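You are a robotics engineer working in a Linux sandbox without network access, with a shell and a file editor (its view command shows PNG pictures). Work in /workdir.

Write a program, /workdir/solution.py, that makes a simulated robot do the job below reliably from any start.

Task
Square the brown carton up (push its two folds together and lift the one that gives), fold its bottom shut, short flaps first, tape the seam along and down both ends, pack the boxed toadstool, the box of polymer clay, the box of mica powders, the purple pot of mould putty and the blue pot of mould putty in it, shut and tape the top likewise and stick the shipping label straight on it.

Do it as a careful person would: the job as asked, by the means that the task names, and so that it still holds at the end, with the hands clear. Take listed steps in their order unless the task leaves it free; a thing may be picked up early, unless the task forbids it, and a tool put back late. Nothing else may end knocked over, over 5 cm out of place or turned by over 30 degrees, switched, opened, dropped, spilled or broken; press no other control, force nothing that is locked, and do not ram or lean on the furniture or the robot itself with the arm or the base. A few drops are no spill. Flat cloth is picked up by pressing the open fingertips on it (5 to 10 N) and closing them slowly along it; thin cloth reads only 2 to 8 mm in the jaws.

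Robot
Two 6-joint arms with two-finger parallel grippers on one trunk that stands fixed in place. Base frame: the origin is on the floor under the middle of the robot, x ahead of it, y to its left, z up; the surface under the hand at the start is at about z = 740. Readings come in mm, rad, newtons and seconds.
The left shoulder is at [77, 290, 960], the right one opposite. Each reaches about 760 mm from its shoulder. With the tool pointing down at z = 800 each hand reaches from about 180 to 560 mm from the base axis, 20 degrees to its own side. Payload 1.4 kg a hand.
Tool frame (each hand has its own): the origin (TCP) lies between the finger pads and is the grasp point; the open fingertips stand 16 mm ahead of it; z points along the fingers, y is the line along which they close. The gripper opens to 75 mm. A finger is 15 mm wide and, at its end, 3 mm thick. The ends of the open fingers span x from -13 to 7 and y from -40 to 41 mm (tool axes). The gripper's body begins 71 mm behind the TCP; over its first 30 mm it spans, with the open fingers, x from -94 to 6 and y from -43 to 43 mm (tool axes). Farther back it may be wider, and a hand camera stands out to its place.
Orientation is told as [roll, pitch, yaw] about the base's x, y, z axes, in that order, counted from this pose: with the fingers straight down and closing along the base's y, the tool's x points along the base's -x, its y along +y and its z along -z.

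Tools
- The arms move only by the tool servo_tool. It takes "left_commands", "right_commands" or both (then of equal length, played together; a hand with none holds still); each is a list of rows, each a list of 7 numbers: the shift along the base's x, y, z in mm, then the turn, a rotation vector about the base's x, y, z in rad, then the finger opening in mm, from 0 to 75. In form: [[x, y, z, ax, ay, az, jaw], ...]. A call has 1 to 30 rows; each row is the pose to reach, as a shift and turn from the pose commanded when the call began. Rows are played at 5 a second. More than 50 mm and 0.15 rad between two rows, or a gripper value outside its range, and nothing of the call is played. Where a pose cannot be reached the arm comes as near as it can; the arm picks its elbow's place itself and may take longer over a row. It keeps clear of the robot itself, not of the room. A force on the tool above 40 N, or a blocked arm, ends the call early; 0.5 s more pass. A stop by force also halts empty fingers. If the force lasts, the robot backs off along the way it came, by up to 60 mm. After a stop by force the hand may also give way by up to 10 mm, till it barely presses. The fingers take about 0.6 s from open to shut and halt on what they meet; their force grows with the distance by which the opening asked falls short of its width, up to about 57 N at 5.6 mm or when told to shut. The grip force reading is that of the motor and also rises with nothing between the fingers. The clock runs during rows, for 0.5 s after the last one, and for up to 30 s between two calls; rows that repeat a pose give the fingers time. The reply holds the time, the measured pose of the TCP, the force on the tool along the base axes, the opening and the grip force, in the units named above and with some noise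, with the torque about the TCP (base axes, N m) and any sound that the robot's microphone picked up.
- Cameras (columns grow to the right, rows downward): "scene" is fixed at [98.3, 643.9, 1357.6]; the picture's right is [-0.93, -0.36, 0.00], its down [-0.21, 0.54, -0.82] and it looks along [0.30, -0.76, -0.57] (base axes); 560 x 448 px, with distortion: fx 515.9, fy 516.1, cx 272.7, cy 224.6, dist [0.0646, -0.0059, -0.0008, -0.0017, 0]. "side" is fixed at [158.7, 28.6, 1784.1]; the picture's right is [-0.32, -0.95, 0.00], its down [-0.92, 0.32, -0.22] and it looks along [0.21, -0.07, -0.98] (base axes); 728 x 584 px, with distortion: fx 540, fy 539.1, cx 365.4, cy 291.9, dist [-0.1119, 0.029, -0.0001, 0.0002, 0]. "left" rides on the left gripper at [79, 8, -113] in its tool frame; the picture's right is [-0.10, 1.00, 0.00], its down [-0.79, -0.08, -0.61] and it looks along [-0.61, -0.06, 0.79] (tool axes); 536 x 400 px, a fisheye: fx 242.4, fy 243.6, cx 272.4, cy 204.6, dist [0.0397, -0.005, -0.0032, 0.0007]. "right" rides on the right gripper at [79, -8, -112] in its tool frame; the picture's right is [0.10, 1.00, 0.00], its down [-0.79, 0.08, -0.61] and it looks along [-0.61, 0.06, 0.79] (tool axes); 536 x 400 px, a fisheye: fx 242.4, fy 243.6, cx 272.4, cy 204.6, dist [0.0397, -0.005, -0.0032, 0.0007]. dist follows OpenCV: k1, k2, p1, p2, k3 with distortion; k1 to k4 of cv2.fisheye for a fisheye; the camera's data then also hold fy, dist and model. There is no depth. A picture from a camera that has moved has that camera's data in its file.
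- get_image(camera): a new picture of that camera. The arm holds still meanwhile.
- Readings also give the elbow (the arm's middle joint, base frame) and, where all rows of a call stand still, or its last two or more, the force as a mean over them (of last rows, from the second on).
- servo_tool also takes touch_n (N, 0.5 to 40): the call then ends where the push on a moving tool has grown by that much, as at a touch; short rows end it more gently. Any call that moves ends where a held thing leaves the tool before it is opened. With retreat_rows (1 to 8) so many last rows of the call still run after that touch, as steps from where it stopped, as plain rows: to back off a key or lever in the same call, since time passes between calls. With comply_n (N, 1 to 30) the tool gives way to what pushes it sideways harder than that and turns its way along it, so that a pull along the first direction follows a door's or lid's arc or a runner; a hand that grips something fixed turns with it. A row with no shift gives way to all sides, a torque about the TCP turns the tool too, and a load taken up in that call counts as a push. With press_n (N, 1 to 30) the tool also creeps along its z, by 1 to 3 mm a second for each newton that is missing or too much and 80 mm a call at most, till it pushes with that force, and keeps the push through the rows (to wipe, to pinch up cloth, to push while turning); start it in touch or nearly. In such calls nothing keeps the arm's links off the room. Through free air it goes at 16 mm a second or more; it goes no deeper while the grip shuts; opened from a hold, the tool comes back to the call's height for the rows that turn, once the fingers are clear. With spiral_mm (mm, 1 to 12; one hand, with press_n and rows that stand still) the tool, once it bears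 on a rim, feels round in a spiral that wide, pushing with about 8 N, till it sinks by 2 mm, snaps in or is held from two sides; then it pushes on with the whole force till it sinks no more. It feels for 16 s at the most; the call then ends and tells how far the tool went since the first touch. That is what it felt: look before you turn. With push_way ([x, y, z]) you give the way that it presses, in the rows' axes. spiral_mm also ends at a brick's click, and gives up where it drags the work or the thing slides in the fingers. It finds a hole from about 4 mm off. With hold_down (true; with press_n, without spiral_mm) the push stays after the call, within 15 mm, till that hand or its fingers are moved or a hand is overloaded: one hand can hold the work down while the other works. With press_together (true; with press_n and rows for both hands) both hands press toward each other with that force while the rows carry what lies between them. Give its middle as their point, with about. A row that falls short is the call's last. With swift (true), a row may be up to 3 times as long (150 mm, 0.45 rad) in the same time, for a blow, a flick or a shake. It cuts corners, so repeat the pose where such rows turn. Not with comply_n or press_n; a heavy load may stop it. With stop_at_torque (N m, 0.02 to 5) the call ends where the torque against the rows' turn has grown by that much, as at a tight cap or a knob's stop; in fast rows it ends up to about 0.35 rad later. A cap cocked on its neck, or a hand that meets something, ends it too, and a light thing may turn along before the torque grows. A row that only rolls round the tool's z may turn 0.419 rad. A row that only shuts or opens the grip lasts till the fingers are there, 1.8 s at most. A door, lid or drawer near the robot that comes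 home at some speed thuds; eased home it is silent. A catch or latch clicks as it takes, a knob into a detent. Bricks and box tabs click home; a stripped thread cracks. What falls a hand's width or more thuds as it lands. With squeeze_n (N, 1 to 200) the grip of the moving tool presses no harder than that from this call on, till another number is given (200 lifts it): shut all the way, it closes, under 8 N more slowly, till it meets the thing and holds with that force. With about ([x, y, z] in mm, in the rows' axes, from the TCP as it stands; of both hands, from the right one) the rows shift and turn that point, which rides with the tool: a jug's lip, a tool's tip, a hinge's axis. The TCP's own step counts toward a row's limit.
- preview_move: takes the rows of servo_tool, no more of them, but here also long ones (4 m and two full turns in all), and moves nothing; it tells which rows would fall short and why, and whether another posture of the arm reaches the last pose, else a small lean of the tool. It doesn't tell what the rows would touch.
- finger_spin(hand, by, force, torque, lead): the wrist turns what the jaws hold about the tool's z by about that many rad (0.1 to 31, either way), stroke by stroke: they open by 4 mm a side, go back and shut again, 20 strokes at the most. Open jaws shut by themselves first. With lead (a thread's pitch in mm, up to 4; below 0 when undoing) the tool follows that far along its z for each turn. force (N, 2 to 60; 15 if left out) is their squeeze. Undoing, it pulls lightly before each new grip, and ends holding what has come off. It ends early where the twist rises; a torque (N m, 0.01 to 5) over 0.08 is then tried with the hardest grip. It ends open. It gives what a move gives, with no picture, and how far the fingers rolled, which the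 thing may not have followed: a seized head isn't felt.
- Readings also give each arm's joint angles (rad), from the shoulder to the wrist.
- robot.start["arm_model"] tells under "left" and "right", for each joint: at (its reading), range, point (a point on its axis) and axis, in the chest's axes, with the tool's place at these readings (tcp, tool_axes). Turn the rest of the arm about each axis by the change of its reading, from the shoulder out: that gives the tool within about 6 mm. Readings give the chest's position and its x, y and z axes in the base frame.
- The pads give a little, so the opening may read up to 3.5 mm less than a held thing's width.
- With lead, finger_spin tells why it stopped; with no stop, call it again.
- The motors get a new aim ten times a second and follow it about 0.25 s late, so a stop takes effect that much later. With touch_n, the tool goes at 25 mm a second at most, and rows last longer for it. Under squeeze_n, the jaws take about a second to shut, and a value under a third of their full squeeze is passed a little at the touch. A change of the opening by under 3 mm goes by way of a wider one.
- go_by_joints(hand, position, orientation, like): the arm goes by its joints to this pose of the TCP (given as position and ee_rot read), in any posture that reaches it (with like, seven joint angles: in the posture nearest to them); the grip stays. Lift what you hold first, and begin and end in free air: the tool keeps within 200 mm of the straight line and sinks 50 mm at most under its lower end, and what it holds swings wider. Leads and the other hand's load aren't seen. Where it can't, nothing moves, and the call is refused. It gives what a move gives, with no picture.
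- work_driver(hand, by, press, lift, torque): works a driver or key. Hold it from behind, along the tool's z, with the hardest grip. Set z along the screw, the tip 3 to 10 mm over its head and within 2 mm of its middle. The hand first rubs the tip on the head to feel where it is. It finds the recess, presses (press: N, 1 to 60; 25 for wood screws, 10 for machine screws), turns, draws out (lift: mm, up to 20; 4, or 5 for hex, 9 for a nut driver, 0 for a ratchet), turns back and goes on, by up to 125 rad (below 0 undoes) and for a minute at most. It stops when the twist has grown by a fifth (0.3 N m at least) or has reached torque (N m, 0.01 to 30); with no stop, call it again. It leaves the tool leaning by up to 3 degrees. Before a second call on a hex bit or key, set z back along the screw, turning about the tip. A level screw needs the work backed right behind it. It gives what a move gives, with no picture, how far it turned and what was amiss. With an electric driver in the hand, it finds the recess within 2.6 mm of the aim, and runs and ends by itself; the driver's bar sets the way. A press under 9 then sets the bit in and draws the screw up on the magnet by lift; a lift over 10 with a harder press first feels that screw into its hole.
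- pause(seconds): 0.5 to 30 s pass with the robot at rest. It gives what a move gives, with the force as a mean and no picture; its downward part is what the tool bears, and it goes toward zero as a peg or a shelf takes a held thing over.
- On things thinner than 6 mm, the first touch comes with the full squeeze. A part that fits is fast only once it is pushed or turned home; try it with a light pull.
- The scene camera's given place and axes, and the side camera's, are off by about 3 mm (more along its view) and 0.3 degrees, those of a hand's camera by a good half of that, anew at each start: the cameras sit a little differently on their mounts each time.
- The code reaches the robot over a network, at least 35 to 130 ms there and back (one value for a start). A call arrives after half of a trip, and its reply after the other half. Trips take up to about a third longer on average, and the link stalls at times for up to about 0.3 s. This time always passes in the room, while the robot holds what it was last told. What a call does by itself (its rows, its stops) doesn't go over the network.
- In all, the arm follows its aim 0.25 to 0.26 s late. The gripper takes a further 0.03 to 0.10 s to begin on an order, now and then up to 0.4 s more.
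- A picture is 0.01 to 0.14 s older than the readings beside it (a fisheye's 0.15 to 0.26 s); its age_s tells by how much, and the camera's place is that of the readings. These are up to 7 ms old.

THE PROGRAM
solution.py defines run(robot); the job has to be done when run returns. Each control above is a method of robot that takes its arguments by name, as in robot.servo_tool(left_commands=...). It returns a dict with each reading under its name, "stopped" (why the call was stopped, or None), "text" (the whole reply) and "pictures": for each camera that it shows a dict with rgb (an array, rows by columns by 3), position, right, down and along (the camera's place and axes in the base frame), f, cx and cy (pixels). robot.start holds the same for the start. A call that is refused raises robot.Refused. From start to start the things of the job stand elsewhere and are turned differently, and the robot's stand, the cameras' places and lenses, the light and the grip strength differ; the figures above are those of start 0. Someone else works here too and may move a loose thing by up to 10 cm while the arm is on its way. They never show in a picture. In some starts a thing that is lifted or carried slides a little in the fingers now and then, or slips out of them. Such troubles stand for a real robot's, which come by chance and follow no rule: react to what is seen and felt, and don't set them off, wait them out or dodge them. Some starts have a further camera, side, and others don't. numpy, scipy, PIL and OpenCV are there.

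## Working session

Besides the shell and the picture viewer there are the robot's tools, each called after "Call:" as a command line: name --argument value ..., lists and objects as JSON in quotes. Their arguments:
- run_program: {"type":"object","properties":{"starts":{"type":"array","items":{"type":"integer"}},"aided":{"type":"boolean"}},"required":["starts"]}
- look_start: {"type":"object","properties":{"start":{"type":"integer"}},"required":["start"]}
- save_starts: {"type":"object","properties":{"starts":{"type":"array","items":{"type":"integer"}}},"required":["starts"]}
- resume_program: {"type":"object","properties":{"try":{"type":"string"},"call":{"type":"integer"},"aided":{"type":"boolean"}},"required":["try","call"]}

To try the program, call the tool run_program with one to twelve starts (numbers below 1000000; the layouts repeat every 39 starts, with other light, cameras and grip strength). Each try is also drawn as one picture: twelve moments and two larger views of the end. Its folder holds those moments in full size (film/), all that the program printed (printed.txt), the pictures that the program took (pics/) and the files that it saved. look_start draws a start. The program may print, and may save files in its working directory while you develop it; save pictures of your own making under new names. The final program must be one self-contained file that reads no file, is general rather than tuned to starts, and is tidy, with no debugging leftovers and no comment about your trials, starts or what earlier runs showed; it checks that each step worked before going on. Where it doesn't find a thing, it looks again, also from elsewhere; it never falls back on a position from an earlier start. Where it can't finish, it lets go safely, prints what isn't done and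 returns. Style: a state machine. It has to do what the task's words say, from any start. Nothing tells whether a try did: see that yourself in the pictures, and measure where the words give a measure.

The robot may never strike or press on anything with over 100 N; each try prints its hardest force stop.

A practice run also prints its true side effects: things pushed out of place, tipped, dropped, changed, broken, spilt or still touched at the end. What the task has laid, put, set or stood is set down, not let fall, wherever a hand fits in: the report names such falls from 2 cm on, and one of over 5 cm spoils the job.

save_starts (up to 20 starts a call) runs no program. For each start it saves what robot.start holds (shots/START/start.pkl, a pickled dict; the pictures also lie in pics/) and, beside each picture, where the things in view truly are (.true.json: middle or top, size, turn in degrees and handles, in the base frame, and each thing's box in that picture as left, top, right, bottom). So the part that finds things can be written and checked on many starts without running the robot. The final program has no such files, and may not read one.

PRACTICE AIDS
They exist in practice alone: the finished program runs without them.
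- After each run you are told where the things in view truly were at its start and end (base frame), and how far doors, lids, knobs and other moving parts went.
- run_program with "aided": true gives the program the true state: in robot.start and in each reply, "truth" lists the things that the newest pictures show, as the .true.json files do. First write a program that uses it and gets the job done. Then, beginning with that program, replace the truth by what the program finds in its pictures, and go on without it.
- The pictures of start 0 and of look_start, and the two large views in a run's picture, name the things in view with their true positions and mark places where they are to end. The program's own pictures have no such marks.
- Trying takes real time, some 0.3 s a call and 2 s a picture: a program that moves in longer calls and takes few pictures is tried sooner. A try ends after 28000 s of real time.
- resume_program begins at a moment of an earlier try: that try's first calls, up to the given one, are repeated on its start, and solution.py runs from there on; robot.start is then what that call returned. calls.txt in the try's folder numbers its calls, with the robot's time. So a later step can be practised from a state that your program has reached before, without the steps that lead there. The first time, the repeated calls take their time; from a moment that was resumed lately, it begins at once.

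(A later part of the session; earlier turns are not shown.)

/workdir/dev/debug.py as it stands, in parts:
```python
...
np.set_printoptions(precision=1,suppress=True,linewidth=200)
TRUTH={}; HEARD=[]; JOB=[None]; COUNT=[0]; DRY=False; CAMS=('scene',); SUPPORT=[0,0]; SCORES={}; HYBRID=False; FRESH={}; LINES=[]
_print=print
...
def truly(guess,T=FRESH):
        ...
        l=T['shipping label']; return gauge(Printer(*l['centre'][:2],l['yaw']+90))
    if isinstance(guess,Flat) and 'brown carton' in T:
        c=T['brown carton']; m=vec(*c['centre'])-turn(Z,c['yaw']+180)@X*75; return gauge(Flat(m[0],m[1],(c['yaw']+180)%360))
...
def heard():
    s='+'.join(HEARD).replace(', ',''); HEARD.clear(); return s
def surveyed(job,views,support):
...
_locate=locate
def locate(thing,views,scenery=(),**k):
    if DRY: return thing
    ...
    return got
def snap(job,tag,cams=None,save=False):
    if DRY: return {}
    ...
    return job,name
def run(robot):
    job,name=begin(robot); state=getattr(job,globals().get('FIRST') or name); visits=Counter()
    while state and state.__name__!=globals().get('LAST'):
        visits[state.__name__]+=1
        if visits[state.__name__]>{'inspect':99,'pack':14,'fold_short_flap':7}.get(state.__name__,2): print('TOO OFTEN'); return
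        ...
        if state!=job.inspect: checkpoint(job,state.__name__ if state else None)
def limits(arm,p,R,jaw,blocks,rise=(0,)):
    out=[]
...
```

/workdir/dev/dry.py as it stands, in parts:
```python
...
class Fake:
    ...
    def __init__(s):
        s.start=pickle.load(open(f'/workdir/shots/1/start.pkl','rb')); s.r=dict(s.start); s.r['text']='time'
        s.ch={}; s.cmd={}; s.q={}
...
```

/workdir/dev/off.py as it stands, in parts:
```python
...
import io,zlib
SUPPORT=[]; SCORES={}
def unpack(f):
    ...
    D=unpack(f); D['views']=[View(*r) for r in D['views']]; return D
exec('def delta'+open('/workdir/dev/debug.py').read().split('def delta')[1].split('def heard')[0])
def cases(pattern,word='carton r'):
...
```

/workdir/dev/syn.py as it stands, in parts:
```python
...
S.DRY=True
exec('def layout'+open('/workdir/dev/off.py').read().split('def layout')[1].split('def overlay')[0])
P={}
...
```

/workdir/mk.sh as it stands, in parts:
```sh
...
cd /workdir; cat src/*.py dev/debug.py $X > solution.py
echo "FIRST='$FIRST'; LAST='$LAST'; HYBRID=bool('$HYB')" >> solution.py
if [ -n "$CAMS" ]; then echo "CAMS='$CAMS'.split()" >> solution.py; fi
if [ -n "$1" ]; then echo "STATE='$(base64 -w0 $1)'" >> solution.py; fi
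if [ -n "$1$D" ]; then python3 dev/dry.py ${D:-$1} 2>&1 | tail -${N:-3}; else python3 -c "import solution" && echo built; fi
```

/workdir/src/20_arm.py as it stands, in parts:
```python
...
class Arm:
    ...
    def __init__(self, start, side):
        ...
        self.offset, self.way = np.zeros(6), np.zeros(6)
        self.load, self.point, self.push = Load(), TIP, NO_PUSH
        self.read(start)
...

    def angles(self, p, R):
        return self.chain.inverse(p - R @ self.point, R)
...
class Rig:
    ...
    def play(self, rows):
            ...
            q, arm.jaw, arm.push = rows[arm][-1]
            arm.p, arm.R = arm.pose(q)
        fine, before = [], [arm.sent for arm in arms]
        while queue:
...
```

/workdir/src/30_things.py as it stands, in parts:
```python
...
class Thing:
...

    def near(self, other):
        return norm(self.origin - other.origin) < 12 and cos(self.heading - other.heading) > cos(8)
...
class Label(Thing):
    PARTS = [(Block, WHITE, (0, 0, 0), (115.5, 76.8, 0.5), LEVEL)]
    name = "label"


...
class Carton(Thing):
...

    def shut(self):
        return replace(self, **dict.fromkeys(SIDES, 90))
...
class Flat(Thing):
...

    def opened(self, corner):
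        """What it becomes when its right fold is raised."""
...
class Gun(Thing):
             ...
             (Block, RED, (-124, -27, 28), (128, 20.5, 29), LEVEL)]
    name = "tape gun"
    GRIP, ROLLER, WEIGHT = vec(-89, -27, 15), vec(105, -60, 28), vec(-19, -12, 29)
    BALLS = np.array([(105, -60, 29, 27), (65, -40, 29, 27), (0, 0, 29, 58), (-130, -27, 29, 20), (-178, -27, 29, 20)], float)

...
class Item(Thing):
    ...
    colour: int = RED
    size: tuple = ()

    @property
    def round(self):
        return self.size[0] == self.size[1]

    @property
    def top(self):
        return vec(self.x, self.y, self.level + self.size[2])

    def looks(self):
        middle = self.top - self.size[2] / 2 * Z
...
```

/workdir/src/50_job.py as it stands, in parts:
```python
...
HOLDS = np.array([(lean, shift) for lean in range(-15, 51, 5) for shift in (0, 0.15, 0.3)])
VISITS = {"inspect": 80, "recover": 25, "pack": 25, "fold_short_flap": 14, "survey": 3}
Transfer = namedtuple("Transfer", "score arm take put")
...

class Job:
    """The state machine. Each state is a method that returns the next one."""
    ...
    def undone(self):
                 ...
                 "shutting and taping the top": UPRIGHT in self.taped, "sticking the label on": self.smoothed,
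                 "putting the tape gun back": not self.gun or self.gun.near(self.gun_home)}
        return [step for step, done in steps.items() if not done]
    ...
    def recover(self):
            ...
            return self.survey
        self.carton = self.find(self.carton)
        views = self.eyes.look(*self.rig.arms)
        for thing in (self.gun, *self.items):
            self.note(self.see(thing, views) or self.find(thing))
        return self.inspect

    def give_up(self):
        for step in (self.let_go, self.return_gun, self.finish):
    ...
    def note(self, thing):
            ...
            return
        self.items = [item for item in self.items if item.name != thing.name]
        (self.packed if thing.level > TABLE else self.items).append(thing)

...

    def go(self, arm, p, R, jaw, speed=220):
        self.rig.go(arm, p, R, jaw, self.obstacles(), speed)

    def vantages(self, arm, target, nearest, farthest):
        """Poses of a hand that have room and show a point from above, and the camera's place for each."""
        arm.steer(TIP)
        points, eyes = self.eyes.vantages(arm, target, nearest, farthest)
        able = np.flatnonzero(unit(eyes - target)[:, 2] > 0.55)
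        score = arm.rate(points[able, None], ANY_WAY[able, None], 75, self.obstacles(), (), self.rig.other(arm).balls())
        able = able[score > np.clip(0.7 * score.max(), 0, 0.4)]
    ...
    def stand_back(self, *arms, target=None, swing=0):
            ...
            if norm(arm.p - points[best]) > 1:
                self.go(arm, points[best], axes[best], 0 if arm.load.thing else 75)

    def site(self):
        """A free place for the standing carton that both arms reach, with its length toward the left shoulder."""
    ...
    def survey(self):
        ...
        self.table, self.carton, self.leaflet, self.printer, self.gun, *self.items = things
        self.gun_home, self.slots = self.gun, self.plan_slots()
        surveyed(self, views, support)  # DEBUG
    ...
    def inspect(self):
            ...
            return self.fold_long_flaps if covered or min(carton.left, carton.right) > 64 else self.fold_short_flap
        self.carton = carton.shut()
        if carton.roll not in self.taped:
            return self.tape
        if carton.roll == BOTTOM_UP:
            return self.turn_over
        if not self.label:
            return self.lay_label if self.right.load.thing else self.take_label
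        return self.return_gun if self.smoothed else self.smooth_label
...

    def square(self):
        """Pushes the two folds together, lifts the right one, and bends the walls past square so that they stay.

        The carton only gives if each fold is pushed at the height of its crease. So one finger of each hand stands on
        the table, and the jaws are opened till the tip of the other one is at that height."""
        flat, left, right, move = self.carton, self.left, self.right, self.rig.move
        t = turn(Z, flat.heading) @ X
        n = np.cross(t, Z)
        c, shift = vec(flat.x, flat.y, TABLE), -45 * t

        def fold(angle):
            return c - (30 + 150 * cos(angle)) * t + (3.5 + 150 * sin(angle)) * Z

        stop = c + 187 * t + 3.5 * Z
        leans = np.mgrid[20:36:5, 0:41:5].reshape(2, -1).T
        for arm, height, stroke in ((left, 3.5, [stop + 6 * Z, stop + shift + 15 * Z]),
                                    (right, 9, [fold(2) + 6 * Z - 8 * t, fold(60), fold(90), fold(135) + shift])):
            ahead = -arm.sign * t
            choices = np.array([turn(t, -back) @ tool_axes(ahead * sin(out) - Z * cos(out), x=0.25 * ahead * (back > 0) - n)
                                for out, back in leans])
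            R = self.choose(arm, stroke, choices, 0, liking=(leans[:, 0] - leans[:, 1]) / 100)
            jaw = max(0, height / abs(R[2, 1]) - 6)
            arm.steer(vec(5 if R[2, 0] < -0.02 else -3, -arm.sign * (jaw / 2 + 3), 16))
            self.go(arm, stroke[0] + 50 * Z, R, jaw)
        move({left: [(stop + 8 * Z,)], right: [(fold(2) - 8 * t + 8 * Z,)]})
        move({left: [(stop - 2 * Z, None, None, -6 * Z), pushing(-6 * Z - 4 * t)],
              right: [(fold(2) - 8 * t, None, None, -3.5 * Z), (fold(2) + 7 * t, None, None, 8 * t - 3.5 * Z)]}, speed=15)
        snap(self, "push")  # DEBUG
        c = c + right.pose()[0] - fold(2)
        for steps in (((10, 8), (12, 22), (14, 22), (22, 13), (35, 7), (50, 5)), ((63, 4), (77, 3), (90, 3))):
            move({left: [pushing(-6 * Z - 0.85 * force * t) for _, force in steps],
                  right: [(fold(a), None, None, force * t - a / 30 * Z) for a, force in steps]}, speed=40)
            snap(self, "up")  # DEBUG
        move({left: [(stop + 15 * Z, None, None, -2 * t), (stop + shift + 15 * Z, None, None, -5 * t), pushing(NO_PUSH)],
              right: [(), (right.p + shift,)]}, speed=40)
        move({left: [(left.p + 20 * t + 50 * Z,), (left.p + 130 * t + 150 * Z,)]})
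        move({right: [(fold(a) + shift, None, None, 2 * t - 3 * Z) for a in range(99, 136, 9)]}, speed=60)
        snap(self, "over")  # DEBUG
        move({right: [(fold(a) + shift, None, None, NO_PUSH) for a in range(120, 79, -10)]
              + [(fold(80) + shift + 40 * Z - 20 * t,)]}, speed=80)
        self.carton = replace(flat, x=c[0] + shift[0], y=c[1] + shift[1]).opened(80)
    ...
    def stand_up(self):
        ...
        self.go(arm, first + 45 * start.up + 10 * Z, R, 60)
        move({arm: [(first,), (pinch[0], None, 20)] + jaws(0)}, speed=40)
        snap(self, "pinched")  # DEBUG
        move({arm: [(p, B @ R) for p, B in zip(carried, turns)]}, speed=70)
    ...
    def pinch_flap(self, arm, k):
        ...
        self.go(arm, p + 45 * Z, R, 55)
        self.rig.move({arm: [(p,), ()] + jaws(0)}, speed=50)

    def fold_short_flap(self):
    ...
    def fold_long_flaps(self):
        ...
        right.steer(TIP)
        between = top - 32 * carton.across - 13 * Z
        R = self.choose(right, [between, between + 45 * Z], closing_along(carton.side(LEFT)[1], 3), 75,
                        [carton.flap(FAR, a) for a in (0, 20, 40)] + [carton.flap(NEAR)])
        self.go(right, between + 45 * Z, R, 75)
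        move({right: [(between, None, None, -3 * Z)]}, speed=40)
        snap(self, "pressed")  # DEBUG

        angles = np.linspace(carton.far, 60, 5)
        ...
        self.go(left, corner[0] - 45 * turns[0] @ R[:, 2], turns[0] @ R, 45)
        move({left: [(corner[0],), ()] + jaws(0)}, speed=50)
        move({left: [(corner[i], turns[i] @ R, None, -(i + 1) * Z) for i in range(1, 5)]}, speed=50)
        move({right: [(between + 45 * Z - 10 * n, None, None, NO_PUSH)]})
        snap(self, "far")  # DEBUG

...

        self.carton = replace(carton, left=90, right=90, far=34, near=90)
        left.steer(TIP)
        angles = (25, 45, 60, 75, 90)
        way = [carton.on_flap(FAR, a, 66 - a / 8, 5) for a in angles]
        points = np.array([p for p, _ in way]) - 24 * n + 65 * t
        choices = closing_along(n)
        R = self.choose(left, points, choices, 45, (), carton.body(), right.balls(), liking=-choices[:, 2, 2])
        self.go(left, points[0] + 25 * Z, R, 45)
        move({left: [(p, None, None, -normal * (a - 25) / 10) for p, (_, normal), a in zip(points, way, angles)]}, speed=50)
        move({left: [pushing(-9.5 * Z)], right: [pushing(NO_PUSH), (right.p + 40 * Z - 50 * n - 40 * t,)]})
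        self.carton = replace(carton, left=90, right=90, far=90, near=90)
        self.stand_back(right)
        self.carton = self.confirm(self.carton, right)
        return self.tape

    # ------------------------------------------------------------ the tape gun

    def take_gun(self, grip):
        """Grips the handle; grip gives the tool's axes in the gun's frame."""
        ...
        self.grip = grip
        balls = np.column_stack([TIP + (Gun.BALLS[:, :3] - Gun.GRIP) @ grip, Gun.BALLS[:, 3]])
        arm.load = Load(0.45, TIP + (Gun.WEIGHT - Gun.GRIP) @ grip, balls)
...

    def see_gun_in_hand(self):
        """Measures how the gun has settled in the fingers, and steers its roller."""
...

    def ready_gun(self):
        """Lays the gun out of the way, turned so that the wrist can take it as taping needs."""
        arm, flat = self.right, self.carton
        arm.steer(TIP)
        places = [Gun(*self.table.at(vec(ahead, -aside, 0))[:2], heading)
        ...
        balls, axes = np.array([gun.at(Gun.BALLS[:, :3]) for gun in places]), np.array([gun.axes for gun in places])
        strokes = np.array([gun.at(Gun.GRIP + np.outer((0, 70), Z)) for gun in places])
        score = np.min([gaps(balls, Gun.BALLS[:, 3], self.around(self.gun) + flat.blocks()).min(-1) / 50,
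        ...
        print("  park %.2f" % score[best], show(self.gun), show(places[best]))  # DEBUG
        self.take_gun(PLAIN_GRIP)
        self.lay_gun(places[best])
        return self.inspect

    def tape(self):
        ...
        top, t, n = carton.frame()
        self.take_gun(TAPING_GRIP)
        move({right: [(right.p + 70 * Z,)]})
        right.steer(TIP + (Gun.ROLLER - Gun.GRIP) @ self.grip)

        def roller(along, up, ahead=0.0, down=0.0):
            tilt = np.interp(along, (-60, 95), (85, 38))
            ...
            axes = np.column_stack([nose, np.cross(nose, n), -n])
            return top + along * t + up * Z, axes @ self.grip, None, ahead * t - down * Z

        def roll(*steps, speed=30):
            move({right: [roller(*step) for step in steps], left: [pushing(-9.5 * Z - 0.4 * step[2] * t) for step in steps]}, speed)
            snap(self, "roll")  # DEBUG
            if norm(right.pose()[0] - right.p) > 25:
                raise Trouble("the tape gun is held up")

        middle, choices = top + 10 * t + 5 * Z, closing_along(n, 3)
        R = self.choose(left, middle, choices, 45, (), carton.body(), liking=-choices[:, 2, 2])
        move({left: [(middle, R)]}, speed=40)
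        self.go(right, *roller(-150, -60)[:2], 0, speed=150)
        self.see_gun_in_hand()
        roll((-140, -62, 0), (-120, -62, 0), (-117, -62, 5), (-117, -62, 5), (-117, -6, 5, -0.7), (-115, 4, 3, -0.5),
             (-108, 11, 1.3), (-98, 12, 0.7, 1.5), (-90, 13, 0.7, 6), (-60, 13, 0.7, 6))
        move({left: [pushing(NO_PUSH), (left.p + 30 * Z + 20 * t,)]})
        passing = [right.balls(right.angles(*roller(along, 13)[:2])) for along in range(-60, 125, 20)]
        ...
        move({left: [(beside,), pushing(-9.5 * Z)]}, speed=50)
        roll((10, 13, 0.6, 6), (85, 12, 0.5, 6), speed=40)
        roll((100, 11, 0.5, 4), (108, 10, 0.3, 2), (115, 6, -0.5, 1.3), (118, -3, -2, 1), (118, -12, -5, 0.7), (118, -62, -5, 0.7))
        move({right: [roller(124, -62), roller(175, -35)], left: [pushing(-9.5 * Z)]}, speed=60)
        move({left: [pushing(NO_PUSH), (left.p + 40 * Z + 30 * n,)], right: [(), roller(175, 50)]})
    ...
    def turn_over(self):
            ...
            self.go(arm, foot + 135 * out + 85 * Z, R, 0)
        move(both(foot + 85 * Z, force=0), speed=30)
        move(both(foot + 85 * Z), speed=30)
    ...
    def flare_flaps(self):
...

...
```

```bash
cd /workdir && cat > /tmp/ed.py <<'E'
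import sys; sys.path.insert(0,'/workdir/dev')
from sub import *
method('50','square','''
    def square(self):
        """Pushes the two folds together, lifts the right one, and bends the walls past square so that they stay.

        The carton only gives if each fold is pushed at the height of its crease. So one finger of each hand stands on
        the table, and the jaws are opened till the tip of the other one is at that height."""
        carton, left, right, move = self.carton, self.left, self.right, self.rig.move
        flat, begin = carton.flattened(), max(2, carton.corner)
        t = flat.axes[:, 0]
        n = np.cross(t, Z)
        shift = -45 * t

        def fold(angle):
            return (-30 - 150 * cos(angle)) * t + (3.5 + 150 * sin(angle)) * Z

        stop = 187 * t + 3.5 * Z
        strokes = {left: np.array([stop + 6 * Z, stop + shift + 15 * Z]),
                   right: np.array([fold(begin) + 6 * Z - 8 * t, fold(60), fold(90), fold(135) + shift])}
        leans = np.mgrid[20:36:5, 0:41:5].reshape(2, -1).T
        choices = {arm: np.array([turn(t, -back) @ tool_axes(-arm.sign * t * sin(out) - Z * cos(out),
                                                             x=-0.25 * arm.sign * t * (back > 0) - n) for out, back in leans])
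                   for arm in strokes}
        c = max((flat.origin + aside * n for aside in (0, -18, 18, -35, 35)), key=lambda c: min(
            0.4, *[arm.rate(c + strokes[arm], choices[arm][:, None], 0, self.room()).max() for arm in strokes]))
        for arm, height in zip(strokes, CREASE_HEIGHTS[(self.visits["square"] - 1) % len(CREASE_HEIGHTS)]):
            R = self.choose(arm, c + strokes[arm], choices[arm], 0, liking=(leans[:, 0] - leans[:, 1]) / 100)
            jaw = max(0, height / abs(R[2, 1]) - 6)
            arm.steer(vec(5 if R[2, 0] < -0.02 else -3, -arm.sign * (jaw / 2 + 3), 16))
            self.go(arm, c + strokes[arm][0] + 50 * Z, R, jaw)
        c = c + self.confirm(carton, left, right).flattened().origin - flat.origin
        first = c + fold(begin)
        move({left: [(c + stop + 8 * Z,)], right: [(first - 8 * t + 8 * Z,)]})
        move({left: [(c + stop - 2 * Z, None, None, -6 * Z), pushing(-6 * Z - 4 * t)],
              right: [(first - 8 * t, None, None, -3.5 * Z * (begin < 6)),
                      (first + 7 * t, None, None, (8 * t - 3.5 * Z) * (begin < 6))]}, speed=15)
        snap(self, "push")  # DEBUG
        pivot = c + right.pose()[0] - first
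        steps = [(a, force if begin < 10 else min(force, 7))
                 for a, force in ((10, 8), (12, 22), (14, 22), (22, 13), (35, 7), (50, 5), (63, 4), (77, 3), (90, 3)) if a > begin]
        for part in filter(None, (steps[:-3], steps[-3:])):
            move({left: [pushing(-6 * Z - 0.85 * force * t) for _, force in part],
                  right: [(pivot + fold(a), None, None, force * t - a / 30 * Z) for a, force in part]}, speed=40)
            snap(self, "up")  # DEBUG
            if (right.p - right.pose()[0]) @ t > 20:
                move({left: [pushing(-3 * Z)], right: [(first - 25 * t + 5 * Z, None, None, NO_PUSH)]}, speed=40)
                raise Trouble("the fold does not give")
        move({left: [(c + stop + 15 * Z, None, None, -2 * t), (c + stop + shift + 15 * Z, None, None, -5 * t), pushing(NO_PUSH)],
              right: [(), (right.p + shift,)]}, speed=40)
        move({left: [(left.p + 20 * t + 50 * Z,), (left.p + 130 * t + 150 * Z,)]})
        pivot = pivot + shift
        move({right: [(pivot + fold(a), None, None, 2 * t - 3 * Z) for a in range(99, 136, 9)]}, speed=60)
        snap(self, "over")  # DEBUG
        move({right: [(pivot + fold(a), None, None, NO_PUSH) for a in range(120, 79, -10)]
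              + [(pivot + fold(80) + 40 * Z - 20 * t,)]}, speed=80)
        self.carton = replace(flat, x=flat.x + shift[0], y=flat.y + shift[1]).opened(80)
        return self.inspect
''')
sub('50','''VISITS = {''','''CREASE_HEIGHTS = [(3.5, 9), (3.5, 10.5), (3.5, 7.5), (5, 9)]
VISITS = {''')
sub('30','''    def opened(self, corner):''','''    def flattened(self):
        return self

    def opened(self, corner):''')
sub('30','''    def shut(self):''','''    def flattened(self):
        x, y, _ = self.at((75 * cos(self.corner) - 75) * X)
        return Flat(x, y, self.heading)

    def shut(self):''')
sub('50','''        move({arm: [(first,), (pinch[0], None, 20)] + jaws(0)}, speed=40)
''','''        self.confirm(start, *self.rig.arms)
        move({arm: [(first,), (pinch[0], None, 20)] + jaws(0)}, speed=40)
        check_grip(arm, "flap", 1, 6)
''')
sub('50','''        self.rig.move({arm: [(p,), ()] + jaws(0)}, speed=50)
''','''        self.confirm(carton, *self.rig.arms)
        self.rig.move({arm: [(p,), ()] + jaws(0)}, speed=50)
        check_grip(arm, "flap", 1, 6)
''')
sub('50','''        move({left: [(corner[0],), ()] + jaws(0)}, speed=50)
''','''        move({left: [(corner[0],), ()] + jaws(0)}, speed=50)
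        check_grip(left, "flap", 1, 6)
''')
sub('50','''class Job:''','''def check_grip(arm, name, least, most):
    if not least <= arm.width <= most:
        raise Trouble(f"the {arm.side} hand has no hold of the {name}")


class Job:''')
sub('50','''        between = top - 32 * carton.across - 13 * Z
        R = self.choose(right, [between, between + 45 * Z], closing_along(carton.side(LEFT)[1], 3), 75,
                        [carton.flap(FAR, a) for a in (0, 20, 40)] + [carton.flap(NEAR)])
        self.go(right, between + 45 * Z, R, 75)
        move({right: [(between, None, None, -3 * Z)]}, speed=40)
        snap(self, "pressed")  # DEBUG
''','''        if max(carton.far, carton.near) < 25:
            between = top - 32 * carton.across - 13 * Z
            R = self.choose(right, [between, between + 45 * Z], closing_along(carton.side(LEFT)[1], 3), 75,
                            [carton.flap(FAR, a) for a in (0, 20, 40)] + [carton.flap(NEAR)])
            self.go(right, between + 45 * Z, R, 75)
            self.confirm(carton, left)
            move({right: [(between, None, None, -3 * Z)]}, speed=40)
        snap(self, "pressed")  # DEBUG
''')
sub('50','''        move({right: [(between + 45 * Z - 10 * n, None, None, NO_PUSH)]})
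''','''        if right.push.any():
            move({right: [(right.p + 45 * Z - 10 * n, None, None, NO_PUSH)]})
''')
sub('50','''        self.carton = replace(carton, left=90, right=90, far=34, near=90)''','''        self.carton = replace(carton.shut(), far=max(carton.far, 34))''')
sub('50','''        self.carton = replace(carton, left=90, right=90, far=90, near=90)
        self.stand_back(right)
        self.carton = self.confirm(self.carton, right)
''','''        self.carton = carton.shut()
        self.stand_back(right)
        self.carton = self.confirm(self.carton, right)
        if min(self.carton.far, self.carton.near) < 78:
            raise Trouble("the long flaps do not lie flat")
        self.carton = self.carton.shut()
''')
sub('50','''    # ------------------------------------------------------------ the tape gun

''','''    # ------------------------------------------------------------ carrying

    def take(self, arm, thing, p, R):
        """Grips the gun or an item at a point, from above, and lifts it."""
        point, axes = (p - thing.origin) @ thing.axes, thing.axes.T @ R
        arm.steer(PAD)
        self.go(arm, p + 55 * Z, R, min(75, thing.width + thing.leeway))
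        thing = self.confirm(thing, arm)
        self.note(thing)
        self.rig.move({arm: [(thing.at(point), thing.axes @ axes), ()] + jaws(0)}, speed=55)
        check_grip(arm, thing.name, thing.width - 7, thing.width + 7)
        arm.carry(thing, point, axes)
        self.rig.move({arm: [(arm.p + 55 * Z,)]}, speed=60)

    def lay(self, arm, goal, p=None, R=None):
        """Sets down what a hand carries, with the grip at a point or else as it was taken."""
        move, inside = self.rig.move, goal.level > TABLE
        if p is None:
            p, R = goal.at(arm.load.point), goal.axes @ arm.load.axes
        above = [(p + height * Z, R) for height in ((195, 110, 50) if inside else (55,))]
        arm.steer(PAD)
        self.go(arm, *above[0], 0, speed=150)
        check_grip(arm, goal.name, 8, 75)
        if inside:
            self.confirm(self.carton, self.rig.other(arm))
        for path, speed in ((above, 70), ([(p,), ()], 35)):
            move({arm: path}, speed)
            if arm.pose()[0][2] - arm.p[2] > (45 if speed < 70 and self.visits["recover"] > 2 else 14):
                move({arm: above[::-1]}, 50)
                raise Trouble(f"something is in the way of the {goal.name}")
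        snap(self, "put", (arm.side,))  # DEBUG
        arm.load = Load()
        self.note(goal)
        move({arm: jaws(min(75, arm.width + (11 if inside else goal.leeway))) + [(p + 30 * Z,)]}, speed=35)
        move({arm: above[::-1]})

    # ------------------------------------------------------------ the tape gun

''')
sub('20','''    def angles(self, p, R):''','''    def carry(self, thing, point, axes):
        """From now on a thing is in the hand; the steered point and the tool's axes are given in the thing's frame."""
        balls = np.column_stack([self.point + (thing.balls[:, :3] - point) @ axes, thing.balls[:, 3]])
        self.load = Load(thing, point, axes, thing.mass, self.point + (thing.balance - point) @ axes, balls)

    def angles(self, p, R):''')
sub('30','''    name = "tape gun"
    GRIP, ROLLER, WEIGHT = vec(-89, -27, 15), vec(105, -60, 28), vec(-19, -12, 29)
    BALLS = np''','''    GRIP, ROLLER = vec(-92, -27, 26.7), vec(105, -60, 28)
    name, width, leeway, mass, balance = "tape gun", 22, 43, 0.45, vec(-19, -12, 29)
    balls = np''')
sub('30','''    size: tuple = ()
''','''    size: tuple = ()
    leeway, mass, balance = 24, 0.1, 20 * Z

    @property
    def width(self):
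        return self.size[1]

    @property
    def balls(self):
        return np.array([(0, 0, self.size[2] - 15, self.size[0] / 2)])
''')
sub('30','''    name = "label"
''','''    name, mass, balance = "label", 0.0, 0 * Z
    balls = np.array([(x, y, -10, 25) for x in (0, 40) for y in (-20, 20)], float)
''')
method('50','take_gun',''); method('50','lay_gun','')
method('50','see_gun_in_hand','''
    def see_load(self, arm, *arms):
        """Measures how the gun or the label has settled in the fingers."""
        (p, R), load = arm.pose(), arm.load
        posture = R @ load.axes.T
        x, y, level = p - posture @ load.point
        held = locate([replace(load.thing, x=x, y=y, heading=0, level=level, posture=posture)], self.eyes.look(*arms),
                      [self.table, self.carton], 0.3, level=5, pitch=5, roll=5, x=5, y=5, heading=5)
        if not held:
            raise Trouble(f"the {load.thing.name} has slipped")
        p, R = arm.pose()
        print("  in hand", held.at(load.point) - p, np.degrees(rotvec(posture.T @ held.axes)))  # DEBUG
        arm.carry(load.thing, (p - held.origin) @ held.axes, held.axes.T @ R)
''')
sub('50','def ready_gun','def park_gun')
sub('50','''        arm, flat = self.right, self.carton
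        arm.steer(TIP)''','''        arm, flat = self.right, self.carton
        arm.steer(PAD)''')
sub('50','Gun.BALLS','Gun.balls',0)
sub('50','np.outer((0, 70), Z)','np.outer((0, 55), Z)')
sub('50','''        self.take_gun(PLAIN_GRIP)
        self.lay_gun(places[best])
        return self.inspect
''','''        self.take(arm, self.gun, self.gun.at(Gun.GRIP), self.gun.axes @ PLAIN_GRIP)
        self.gun_home = self.gun_home or self.gun
        self.lay_gun(places[best])
        self.parked = True
        return self.inspect

    def lay_gun(self, goal):
        self.lay(self.right, goal)
        self.gun = self.confirm(goal, self.right)

    def return_gun(self):
        gun, home = self.gun, self.gun_home
        if home and not gun.near(home):
            self.take(self.right, gun, gun.at(Gun.GRIP), gun.axes @ PLAIN_GRIP)
            self.lay_gun(home)
        return self.finish
''')
sub('50','self.gun_home, self.slots = self.gun, self.plan_slots()','self.slots = self.plan_slots()')
sub('50','not self.gun or self.gun.near','not self.gun_home or self.gun.near')
sub('50','''        for thing in (self.gun, *self.items):
            self.note(self.see(thing, views) or self.find(thing))
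''','''        for thing in (self.gun, *self.items):
            found = self.see(thing, views) or self.find(thing)
            self.parked = self.parked and (thing is not self.gun or found.near(thing))
            self.note(found)
''')
sub('50','''        self.take_gun(TAPING_GRIP)
        move({right: [(right.p + 70 * Z,)]})
        right.steer(TIP + (Gun.ROLLER - Gun.GRIP) @ self.grip)

''','''        self.take(right, self.gun, self.gun.at(Gun.GRIP), self.gun.axes @ TAPING_GRIP)
        move({right: [(right.p + 40 * Z,)]})

''')
sub('50','axes @ self.grip, None, ahead','axes @ right.load.axes, None, ahead')
sub('50','''        def roll(*steps, speed=30):
''','''        def roll(*steps, speed=30):
            """Tells whether tape was heard to come off the roll."""
            self.rig.heard = ""
''')
sub('50','''                raise Trouble("the tape gun is held up")
''','''                raise Trouble("the tape gun is held up")
            return "rip" in self.rig.heard
''')
sub('50','''        R = self.choose(left, middle, choices, 45, (), carton.body(), liking=-choices[:, 2, 2])
        move({left: [(middle, R)]}, speed=40)
        self.go(right, *roller(-150, -60)[:2], 0, speed=150)
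        self.see_gun_in_hand()
        roll((-140, -62, 0), (-120, -62, 0), (-117, -62, 5), (-117, -62, 5), (-117, -6, 5, -0.7), (-115, 4, 3, -0.5),
             (-108, 11, 1.3), (-98, 12, 0.7, 1.5), (-90, 13, 0.7, 6), (-60, 13, 0.7, 6))
''','''        left.steer(TIP)
        R = self.choose(left, middle, choices, 45, (), carton.body(), liking=-choices[:, 2, 2])
        if not left.push.any():
            self.go(left, middle + 30 * Z, R, 45)
        move({left: [(middle, R), pushing(-9.5 * Z)]}, speed=40)
        p, R, *_ = roller(-150, -60)
        self.go(right, p + R @ right.load.axes.T @ (Gun.GRIP - Gun.ROLLER), R, 0, speed=150)
        self.see_load(right, right)
        right.steer(PAD + (Gun.ROLLER - right.load.point) @ right.load.axes)
        if not roll((-140, -62, 0), (-120, -62, 0), (-117, -62, 5), (-117, -62, 5), (-117, -6, 5, -0.7)):
            raise Trouble("the tape does not take")
        roll((-115, 4, 3, -0.5), (-108, 11, 1.3), (-98, 12, 0.7, 1.5), (-90, 13, 0.7, 6), (-60, 13, 0.7, 6))
''')
sub('50','''        roll((10, 13, 0.6, 6), (85, 12, 0.5, 6), speed=40)
        roll((100, 11, 0.5, 4), (108, 10, 0.3, 2), (115, 6, -0.5, 1.3), (118, -3, -2, 1), (118, -12, -5, 0.7), (118, -62, -5, 0.7))
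''','''        along = roll((10, 13, 0.6, 6), (85, 12, 0.5, 6), speed=40)
        roll((100, 11, 0.5, 4), (108, 10, 0.3, 2), (115, 6, -0.5, 1.3), (118, -3, -2, 1), (118, -12, -5, 0.7))
        if roll((118, -62, -5, 0.7)) and along:
            self.taped.add(carton.roll)
''')
sub('50','''        move(both(foot + 85 * Z, force=0), speed=30)
''','''        self.confirm(start, *self.rig.arms)
        move(both(foot + 85 * Z, force=0), speed=30)
''')
sub('50','''            self.rig.move(paths, speed=40)
''','''            self.confirm(carton, *self.rig.arms)
            self.rig.move(paths, speed=40)
''')
sub('50','''        self.carton = self.find(self.carton)
        return self.pack
''','''        return self.inspect
''')
method('50','pack','''
    def pack(self):
        """Puts the next item into its slot, or else to where it can be taken for that."""
        item = next(item for name in self.slots for item in self.items if item.name == name)
        (along, across), (top, t, n) = self.slots[item.name], self.carton.frame()
        x, y, _ = top + along * t + across * n
        plan, goal = self.way_in(item, replace(item, x=x, y=y, heading=self.carton.heading, level=TABLE + 8))
        print(item.name, plan.arm.side, "%.2f" % plan.score, goal.top, plan.take[1][:, 2], plan.put[1][:, 2])  # DEBUG
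        self.take(plan.arm, item, *plan.take)
        self.lay(plan.arm, goal, *plan.put)
        self.note(self.see(goal, self.eyes.look(plan.arm), 0.4) or goal)
        return self.inspect
''')
sub('50','''        self.items = [item for item in self.items if item.name != thing.name]
''','''        self.items, self.packed = ([item for item in items if item.name != thing.name] for items in (self.items, self.packed))
''')
method('50','label','''
    # ------------------------------------------------------------ the label

    def label_goals(self):
        """The label along the middle of the top, either way round."""
        x, y, level = self.carton.frame()[0] + 2 * Z
        return [Label(x, y, self.carton.heading + angle, level) for angle in (180, 0)]

    def rate_laying(self, goal, points, axes):
        """Rates pinches on the label, given in its frame, for laying it down and sliding off it."""
        strokes = goal.at(points[:, None] + [(30, 0, 100), (0, 0, 6), (-30, 0, 14)])
        return self.right.rate(strokes, goal.axes @ LABEL_DIP @ axes[:, None], 8, self.room(), self.carton.body())

    def take_label(self):
        """Pinches the label's free end and peels it off the printer."""
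        arm = self.right
        printer = self.printer = self.find(self.printer)
        label = Label(printer.x, printer.y, printer.heading, TABLE + 75)
        yaw, pitch, side = np.mgrid[-75:76:5, 5:30:4, -1:2:2].reshape(3, -1)
        axes = np.array([tool_axes(turn(Z, a) @ turn(Y, b) @ X, y=s * Z) for a, b, s in zip(yaw, pitch, side)])
        points = np.column_stack([-42 - 3 * abs(sin(yaw)), -14 * sin(yaw), 0 * yaw])
        strokes = label.at(np.stack([points - 45 * axes[:, :, 2] * (1, 1, 0), points, points + 80 * Z], 1))
        arm.steer(TIP)
        score = np.minimum(arm.rate(strokes, label.axes @ axes[:, None], 50, self.room(printer) + self.carton.blocks()),
                           np.max([self.rate_laying(goal, points, axes) for goal in self.label_goals()], 0))
        best = (np.minimum(score, 0.7) - abs(yaw) / 200 - abs(pitch - 20) / 100).argmax()
        print("  label %.2f" % score[best], yaw[best], pitch[best], side[best])  # DEBUG
        self.stand_back(self.left)
        self.go(arm, strokes[best, 0], label.axes @ axes[best], 50)
        p = strokes[best, 1] + self.confirm(printer, arm).origin - printer.origin
        self.rig.move({arm: [(p,), ()] + jaws(0) + [(p + 90 * Z,)]}, speed=35)
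        snap(self, "peeled", ("right", "scene"))  # DEBUG
        arm.carry(label, points[best], turn(Y, -LABEL_DROOP) @ axes[best])
        return self.lay_label

    def lay_label(self):
        """Lets the label's far end down first, and holds it with a fingertip while the fingers slide off the near end."""
        left, right, move = self.left, self.right, self.rig.move
        right.steer(TIP)
        point, axes = right.load.point * (1, 1, 0), turn(Y, LABEL_DROOP) @ right.load.axes
        goal = max(self.label_goals(), key=lambda goal: self.rate_laying(goal, point[None], axes[None])[0])
        u, end, R = goal.axes[:, 0], goal.at(point) + 5 * Z, goal.axes @ LABEL_DIP @ axes
        self.go(right, end + 30 * u + 105 * Z, R, 0, speed=150)
        self.see_load(right, left, right)
        held = right.pose()[1] @ right.load.axes.T
        R = turn(Z, bearing(goal.axes[:, 1]) - bearing(held[:, 1])) @ R
        move({right: [(None, R), (end + 22 * u + 60 * Z,), (end + 10 * u + 40 * Z,), (end + 3 * u + 20 * Z,), (end,)]}, speed=30)
        snap(self, "laid", ("right", "scene"))  # DEBUG
        self.label, right.load = goal, Load()
        left.steer(TIP)
        p = goal.at(25 * X)
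        R = self.choose(left, [p, p + 30 * Z], ANY_WAY, 0, (), self.carton.body(), right.balls(), liking=-0.5 * ANY_WAY[:, 2, 2])
        self.go(left, p + 30 * Z, R, 0)
        move({left: [(p + 2 * Z,), pushing(-6 * Z)]}, speed=40)
        move({right: jaws(8) + [(end - 30 * u + 8 * Z,)]}, speed=20)
        move({left: [pushing(NO_PUSH), (p + 40 * Z,)], right: [(right.p + 40 * Z,)]})
        snap(self, "out", ("right", "scene"))  # DEBUG
        return self.inspect

    def smooth_label(self):
        """Rubs the label down from its middle to both ends, with two fingertips side by side."""
        label = self.see(self.label, self.eyes.look(*self.rig.arms))
        if not label:
            self.label = None
            raise Trouble("the label is not on the carton")
        self.label, arm, choices = label, self.right, closing_along(label.axes[:, 1], 3)
        arm.steer(TIP)
        ends = label.at(np.outer((50, -50), X) + 2 * Z)
        R = self.choose(arm, ends, choices, 50, (), self.carton.body(), liking=-choices[:, 2, 2])
        self.go(arm, label.at(30 * Z), R, 16)
        for jaw in (16, 52):
            for end in ends:
                self.rig.move({arm: [(label.at(15 * Z), None, jaw), (label.at(2 * Z),), pushing(-4 * Z), (end,),
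                                     pushing(NO_PUSH), (end + 15 * Z,)]}, speed=50)
                snap(self, "rubbed")  # DEBUG
        self.smoothed = True
        return self.inspect
''')
sub('50','''

PLAIN_GRIP = turn(Y, -10) @ DOWN
TAPING_GRIP = turn(Y, -15) @ turn(Z, 180) @ DOWN''','''

def run(robot):
    Job(robot).run()''')
sub('50','''CREASE_HEIGHTS =''','''PLAIN_GRIP, TAPING_GRIP = turn(Y, -10) @ DOWN, turn(Y, -15) @ turn(Z, 180) @ DOWN
LABEL_DIP, LABEL_DROOP = turn(Y, 26), 12
CREASE_HEIGHTS =''')
# debug harness
s=open('/workdir/dev/debug.py').read()
a=s.index('def locate(thing'); b=s.index('def snap(')
s=s[:a]+'''def locate(guesses,views,scenery=(),share=.5,**k):
    thing=guesses[0]
    if DRY: return thing
    t=truly(thing) if not k else None; SUPPORT.clear()
    got=_locate(guesses,views,scenery,share,**k)
    if got and not k and type(got)!=type(thing) or isinstance(got,Carton) and got.roll!=thing.roll: t=truly(got)
    open(f'v{COUNT[0]:03d}.pkl','wb').write(pack_state(dict(guess=thing,truth=t,got=got,k=k,scenery=scenery,views=[v.raw for v in views]),1))
    f=sys._getframe(1)
    while f.f_code.co_name in('see','<genexpr>','<listcomp>'): f=f.f_back
    print(COUNT[0],f.f_code.co_name,thing.name.split()[-1 if 'pot' not in thing.name else 0],show(t or got),'guess',delta(thing,t or got),'err',delta(got,t) if got else 'NONE',*SUPPORT,heard()); COUNT[0]+=1
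    return got
'''+s[b:]
a=s.index('def run(robot)'); b=s.index('def limits(')
s=s[:a]+'''def troubled(job,e):
    import traceback; print('TROUBLE',[(f.name,f.lineno) for f in traceback.extract_tb(e.__traceback__)[1:]],heard()); snap(job,'trouble')
def stepped(job,state):
    name=state.__name__ if state else None
    if name!='inspect': checkpoint(job,name)
    if name==LAST or name=='recover' and (DRY or job.visits['recover']>=MAXREC): return None
    return state
def run(robot):
    job,name=begin(robot); job.visits['recover']=0
    if (FIRST or name)!='survey': Job.survey=getattr(Job,FIRST or name)
    job.run()
'''+s[b:]
s=s.replace('SUPPORT=[0,0]','SUPPORT=[]')
s=s.replace("    if isinstance(guess,Flat) and","    if isinstance(guess,Label) and 'shipping label' in T:\n        l=T['shipping label']; return gauge(Label(*l['centre'][:2],l['yaw']+90,l['centre'][2]))\n    if isinstance(guess,Flat) and")
open('/workdir/dev/debug.py','w').write(s)
sub('mk.sh',"HYBRID=bool('$HYB')","MAXREC=${R:-3}")
E
python3 /tmp/ed.py; cat dev/syn.py; ./mk.sh
```

```text
import os; os.environ['OMP_NUM_THREADS']=os.environ['OPENBLAS_NUM_THREADS']='1'
import sys; sys.path.insert(0,'/workdir')
import solution as S
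from solution import *
from lib0 import truth
S.DRY=True
exec('def layout'+open('/workdir/dev/off.py').read().split('def layout')[1].split('def overlay')[0])
P={}
if os.path.exists('syn/places.pkl'): P=pickle.load(open('syn/places.pkl','rb'))
for s in range(20):
    class Rb: Refused=None
    r=Rb(); r.start=pickle.load(open(f'shots/{s}/start.pkl','rb')); job=Job(Counted(r,0,{})); L=layout(s); flat=L['flat']
    if s not in P:
        balls=all_of(a.balls() for a in job.rig.arms)
        V=[View(c,r.start['pictures'][n]['rgb'],c.arm and c.arm.true_angles(),balls) for n,c in job.eyes.cameras.items()]
        table=search(Table(250,280),V,200,(0,)); (table,f2),_=fit([table,flat],V,reaches=(30,20,12,6,3),calibrate=True)
        gun=L.get('gun') or search(Gun(*flat.at(-290*X)[:2]),V,120,range(-10,30,5))
        items=[]; left=list(L['items'])
        for g in GOODS:
            t=next((t for t in left if t[0] in g.name),None)
            if t: left.remove(t)
            else: k=search(replace(g,x=480,y=120),V,280,range(0,180,10)); t=(0,k.x,k.y,k.heading)
            items.append(t[1:])
        P[s]=((table.x,table.y),(gun.x,gun.y,gun.heading),items)
    tb,g,items=P[s]
    job.table=Table(*tb); job.leaflet=Leaflet(*job.table.at(vec(495,-262,0))[:2]); job.printer=L['printer']; job.gun=job.gun_home=Gun(*g); job.carton=flat
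    job.items=[replace(k,x=t[0],y=t[1],heading=0 if k.round else t[2]) for k,t in zip(GOODS,items)]; job.slots=job.plan_slots()
    if len(sys.argv)>1: print(s,show(job.table),show(flat),(job.gun.origin-flat.origin)@flat.axes,'%d'%g[2],show(job.printer))
    open(f'syn/{s:02d}.pkl','wb').write(pack_state((job,'ready_gun',0,{},0)))
pickle.dump(P,open('syn/places.pkl','wb'))
built
```

```bash
cd /workdir && sed -i "s/job.gun=job.gun_home=/job.gun=/; s/'ready_gun'/'inspect'/" dev/syn.py && (cd dev && ls lib0* ../lib0* 2>/dev/null); python3 dev/syn.py && D=syn/01.pkl N=70 ./mk.sh
```

```text
../lib0.py
== syn/01.pkl
CK 0 park_gun t=0
  park 1.09 (504,-365,6) (458,-416,40)
park_gun: the right hand has no hold of the tape gun
TROUBLE [('park_gun', 1652), ('take', 1598), ('check_grip', 1140)] 
CK 2 recover t=4
Not done: squaring the carton, shutting and taping the bottom, packing the box of polymer clay, packing the boxed toadstool, packing the box of mica powders, packing the purple pot of mould putty, packing the blue pot of mould putty, shutting and taping the top, sticking the label on
time 4 cpu 0
```

```bash
cd /workdir && python3 - <<'E'
import sys; sys.path.insert(0,'/workdir/dev')
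from sub import *
sub('dev/dry.py',"S.DRY=True","S.DRY=True; S.check_grip=lambda *a:0")
sub('dev/dry.py',"s.r['text']='time'","s.r['text']='heard: rip'")
sub('dev/debug.py',"HEARD.clear(); return s","HEARD.clear(); return '' if DRY else s")
E
D=syn/01.pkl N=70 ./mk.sh
```

```text
== syn/01.pkl
CK 0 park_gun t=0
  park 1.09 (504,-365,6) (458,-416,40)
Traceback (most recent call last):
  File "/workdir/dev/dry.py", line 28, in <module>
    t=time.time(); S.run(f); print('time %d cpu %d'%(f.r['time'],time.time()-t))
                   ~~~~~^^^
  File "/workdir/solution.py", line 2053, in run
    job.run()
    ~~~~~~~^^
  File "/workdir/solution.py", line 1161, in run
    state = state()
  File "/workdir/solution.py", line 1367, in inspect
    carton = self.carton = self.find(self.carton)
                           ~~~~~~~~~^^^^^^^^^^^^^
  File "/workdir/solution.py", line 1347, in find
    self.stand_back(*self.rig.arms, target=thing, swing=swing)
    ~~~~~~~~~~~~~~~^^^^^^^^^^^^^^^^^^^^^^^^^^^^^^^^^^^^^^^^^^^
  File "/workdir/solution.py", line 1279, in stand_back
    points, axes, eyes = self.vantages(arm, target, 360, 460)
                         ~~~~~~~~~~~~~^^^^^^^^^^^^^^^^^^^^^^^
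  File "/workdir/solution.py", line 1267, in vantages
    points, eyes = self.eyes.vantages(arm, target, nearest, farthest)
                   ~~~~~~~~~~~~~~~~~~^^^^^^^^^^^^^^^^^^^^^^^^^^^^^^^^
  File "/workdir/solution.py", line 1097, in vantages
    eyes = target - random.uniform(nearest, farthest, (len(rays), 1)) * np.einsum("nij,nj->ni", ANY_WAY, rays)
                    ^^^^^^
NameError: name 'random' is not defined. Did you forget to import 'random'?
```

```bash
cd /workdir && sed -i 's/random.uniform(nearest, farthest, (len(rays), 1))/np.linspace(nearest, farthest, len(rays))[:, None]/' src/40_eyes.py; D=syn/01.pkl N=70 ./mk.sh
```

```text
== syn/01.pkl
CK 0 park_gun t=0
  park 1.09 (504,-365,6) (458,-416,40)
CK 10 square t=20
CK 26 stand_up t=65
Traceback (most recent call last):
  File "/workdir/dev/dry.py", line 28, in <module>
    t=time.time(); S.run(f); print('time %d cpu %d'%(f.r['time'],time.time()-t))
                   ~~~~~^^^
  File "/workdir/solution.py", line 2053, in run
    job.run()
    ~~~~~~~^^
  File "/workdir/solution.py", line 1161, in run
    state = state()
  File "/workdir/solution.py", line 1469, in stand_up
    self.confirm(start, *self.rig.arms)
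    ~~~~~~~~~~~~^^^^^^^^^^^^^^^^^^^^^^^
  File "/workdir/solution.py", line 1359, in confirm
    if not found or not found.near(thing):
                        ~~~~~~~~~~^^^^^^^
TypeError: 'float' object is not callable
```

```bash
cd /workdir && sed -i 's/\.near(/.close_to(/g; s/def near(/def close_to(/' src/*.py; D=syn/01.pkl N=70 ./mk.sh
```

```text
== syn/01.pkl
CK 0 park_gun t=0
  park 1.09 (504,-365,6) (458,-416,40)
CK 10 square t=20
CK 26 stand_up t=65
CK 34 fold_short_flap t=88
CK 44 fold_short_flap t=123
CK 57 fold_long_flaps t=164
  tight fold_long_flaps 1545 left 0.06
CK 71 tape t=212
  in hand [0. 0. 0.] [0. 0. 0.]
CK 107 turn_over t=306
CK 124 flare_flaps t=342
CK 139 pack t=388
box of polymer clay left 0.57 [551.3 -88.9 782. ] [ 0.7 -0.2 -0.7] [ 0.7 -0.3 -0.7]
CK 149 pack t=415
boxed toadstool left 0.42 [ 504.6 -134.3  790. ] [ 0.6 -0.3 -0.8] [ 0.4 -0.5 -0.7]
CK 160 pack t=444
box of mica powders left 0.57 [ 365. -200.  772.] [ 0.2 -0.5 -0.8] [ 0.4 -0.2 -0.9]
CK 172 pack t=481
box of mica powders right 0.49 [429.  -59.8 780. ] [ 0.   0.3 -1. ] [-0.1  0.1 -1. ]
CK 187 pack t=520
blue pot of mould putty right 0.70 [449.9   1.8 790. ] [ 0.5  0.5 -0.7] [-0.3  0.7 -0.7]
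pack: the right arm finds no free way
TROUBLE [('pack', 1843), ('take', 1594), ('go', 1262), ('go', 469), ('route', 415)] 
CK 187 recover t=520
Not done: packing the purple pot of mould putty, packing the blue pot of mould putty, shutting and taping the top, sticking the label on, putting the tape gun back
time 520 cpu 26
```

```bash
cd /workdir && python3 - <<'E'
import sys; sys.path.insert(0,'/workdir/dev')
from sub import *
method('50','go','''
    def go(self, arm, p, R, jaw, speed=220):
        """Takes a hand to a pose; the other arm makes way if it has nothing to do."""
        other = self.rig.other(arm)
        swept = arm.balls(np.linspace(arm.aim, arm.angles(p, R), 6)[1:])
        if other.idle and gaps_between(*swept, *other.balls()).min() < 50:
            self.rig.go(other, vec(310, 470 * other.sign, 1080), turn(Z, 35 * other.sign) @ turn(Y, -40) @ DOWN, 75, self.obstacles())
        self.rig.go(arm, p, R, jaw, self.obstacles(), speed)
''')
sub('50','''0 if arm.load.thing else 75)
''','''0 if arm.load.thing else 75)
            arm.idle = not arm.load.thing
''')
sub('20','''            arm.p, arm.R = arm.pose(q)
''','''            (arm.p, arm.R), arm.idle = arm.pose(q), False
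''')
sub('20','self.load, self.point, self.push = Load(), TIP, NO_PUSH','self.load, self.point, self.idle = Load(), TIP, False')
E
./mk.sh; python3 dev/syn.py; V="box|pot of|park|in hand|The job" ./all.sh
```

```text
built

00; stand_up 1472 left -0.25; fold_long_flaps 1551 left -0.01; fold_long_flaps 1551 left -0.31; label 0.74 35 21 -1;time 928 cpu 37;
01; fold_long_flaps 1551 left 0.06; fold_long_flaps 1551 left -0.30; label 0.80 10 21 -1; lay_label 1904 left -0.31;time 1039 cpu 41;
02; fold_long_flaps 1551 left 0.13; fold_long_flaps 1551 left -0.08; label 0.71 5 9 -1; lay_label 1904 left -0.18;inspect: the right arm finds no free way;TROUBLE [('inspect', 1373), ('find', 1353), ('stand_back', 1289), ('go', 1267), ('go', 469), ('route', 415)] ;Not done: sticking the label on, putting the tape gun back;time 951 cpu 45;
03; fold_long_flaps 1551 left 0.00; fold_long_flaps 1551 left -0.31; label 0.70 5 9 -1; lay_label 1904 left 0.16;time 972 cpu 36;
04; fold_long_flaps 1551 left 0.00; fold_long_flaps 1551 left -0.31; label 0.78 -25 29 1;time 943 cpu 28;
05; fold_long_flaps 1551 left 0.00; fold_long_flaps 1551 left -0.31; label 0.71 10 21 -1; lay_label 1904 left -0.07;inspect: the right arm finds no free way;TROUBLE [('inspect', 1373), ('find', 1353), ('stand_back', 1289), ('go', 1267), ('go', 469), ('route', 415)] ;Not done: sticking the label on, putting the tape gun back;time 905 cpu 33;
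06; fold_long_flaps 1551 left 0.11; fold_long_flaps 1551 left -0.30; label 1.00 20 21 -1; lay_label 1904 left 0.16;time 935 cpu 36;
07; fold_long_flaps 1551 left 0.18; fold_long_flaps 1551 left -0.28; label 0.47 10 29 -1; lay_label 1904 left -0.32;lay_label: the left arm finds no free way;TROUBLE [('lay_label', 1905), ('go', 1267), ('go', 469), ('route', 415)] ;Not done: sticking the label on, putting the tape gun back;time 855 cpu 37;
08; fold_long_flaps 1551 left 0.00; fold_long_flaps 1551 left -0.31; label 0.96 5 21 -1; lay_label 1904 left -0.30;lay_label: the left arm finds no free way;TROUBLE [('lay_label', 1905), ('go', 1267), ('go', 469), ('route', 415)] ;Not done: sticking the label on, putting the tape gun back;time 840 cpu 30;
09; fold_long_flaps 1551 left 0.00; fold_long_flaps 1551 left -0.31; label 0.64 45 13 -1;time 912 cpu 30;
10; fold_long_flaps 1551 left 0.00; fold_long_flaps 1551 left -0.31; label 0.91 5 21 -1; lay_label 1904 left -0.30;lay_label: the left arm finds no free way;TROUBLE [('lay_label', 1905), ('go', 1267), ('go', 469), ('route', 415)] ;Not done: sticking the label on, putting the tape gun back;time 887 cpu 38;
11; fold_long_flaps 1551 left 0.10; fold_long_flaps 1551 left -0.29; label 1.01 5 21 -1; lay_label 1904 left -0.59;lay_label: the left arm finds no free way;TROUBLE [('lay_label', 1905), ('go', 1267), ('go', 469), ('route', 415)] ;Not done: sticking the label on, putting the tape gun back;time 934 cpu 50;
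12; fold_long_flaps 1551 left 0.00;pack: the left arm finds no free way;TROUBLE [('pack', 1850), ('lay', 1615), ('go', 1267), ('go', 469), ('route', 415)] ;time 481 cpu 24;
13; fold_long_flaps 1551 left 0.09; fold_long_flaps 1551 left -0.29; label 0.30 75 17 -1;time 926 cpu 30;
14; fold_long_flaps 1551 left 0.00; fold_long_flaps 1551 left -0.31; label 0.71 45 21 -1;time 990 cpu 29;
15;take_label: the left camera finds no place to look from;TROUBLE [('take_label', 1869), ('find', 1353), ('stand_back', 1284), ('vantages', 1277)] ;Not done: sticking the label on, putting the tape gun back;time 872 cpu 26;
16; fold_long_flaps 1551 left 0.00; fold_long_flaps 1551 left -0.31; label 0.72 45 21 -1;time 886 cpu 31;
17; fold_long_flaps 1551 left 0.14; fold_long_flaps 1551 left -0.29; label 0.73 0 21 -1; lay_label 1904 left 0.11;lay_label: the left arm finds no free way;TROUBLE [('lay_label', 1905), ('go', 1267), ('go', 469), ('route', 415)] ;Not done: sticking the label on, putting the tape gun back;time 874 cpu 30;
18; fold_long_flaps 1551 left 0.09; fold_long_flaps 1551 left -0.29; label 0.94 5 21 -1; lay_label 1904 left -0.25;lay_label: the left arm finds no free way;TROUBLE [('lay_label', 1905), ('go', 1267), ('go', 469), ('route', 415)] ;Not done: sticking the label on, putting the tape gun back;time 862 cpu 33;
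19; fold_long_flaps 1551 left 0.17; fold_long_flaps 1551 left -0.28; label 1.01 5 21 -1; lay_label 1904 left -0.50;lay_label: the left arm finds no free way;TROUBLE [('lay_label', 1905), ('go', 1267), ('go', 469), ('route', 415)] ;Not done: sticking the label on, putting the tape gun back;time 936 cpu 33;
```

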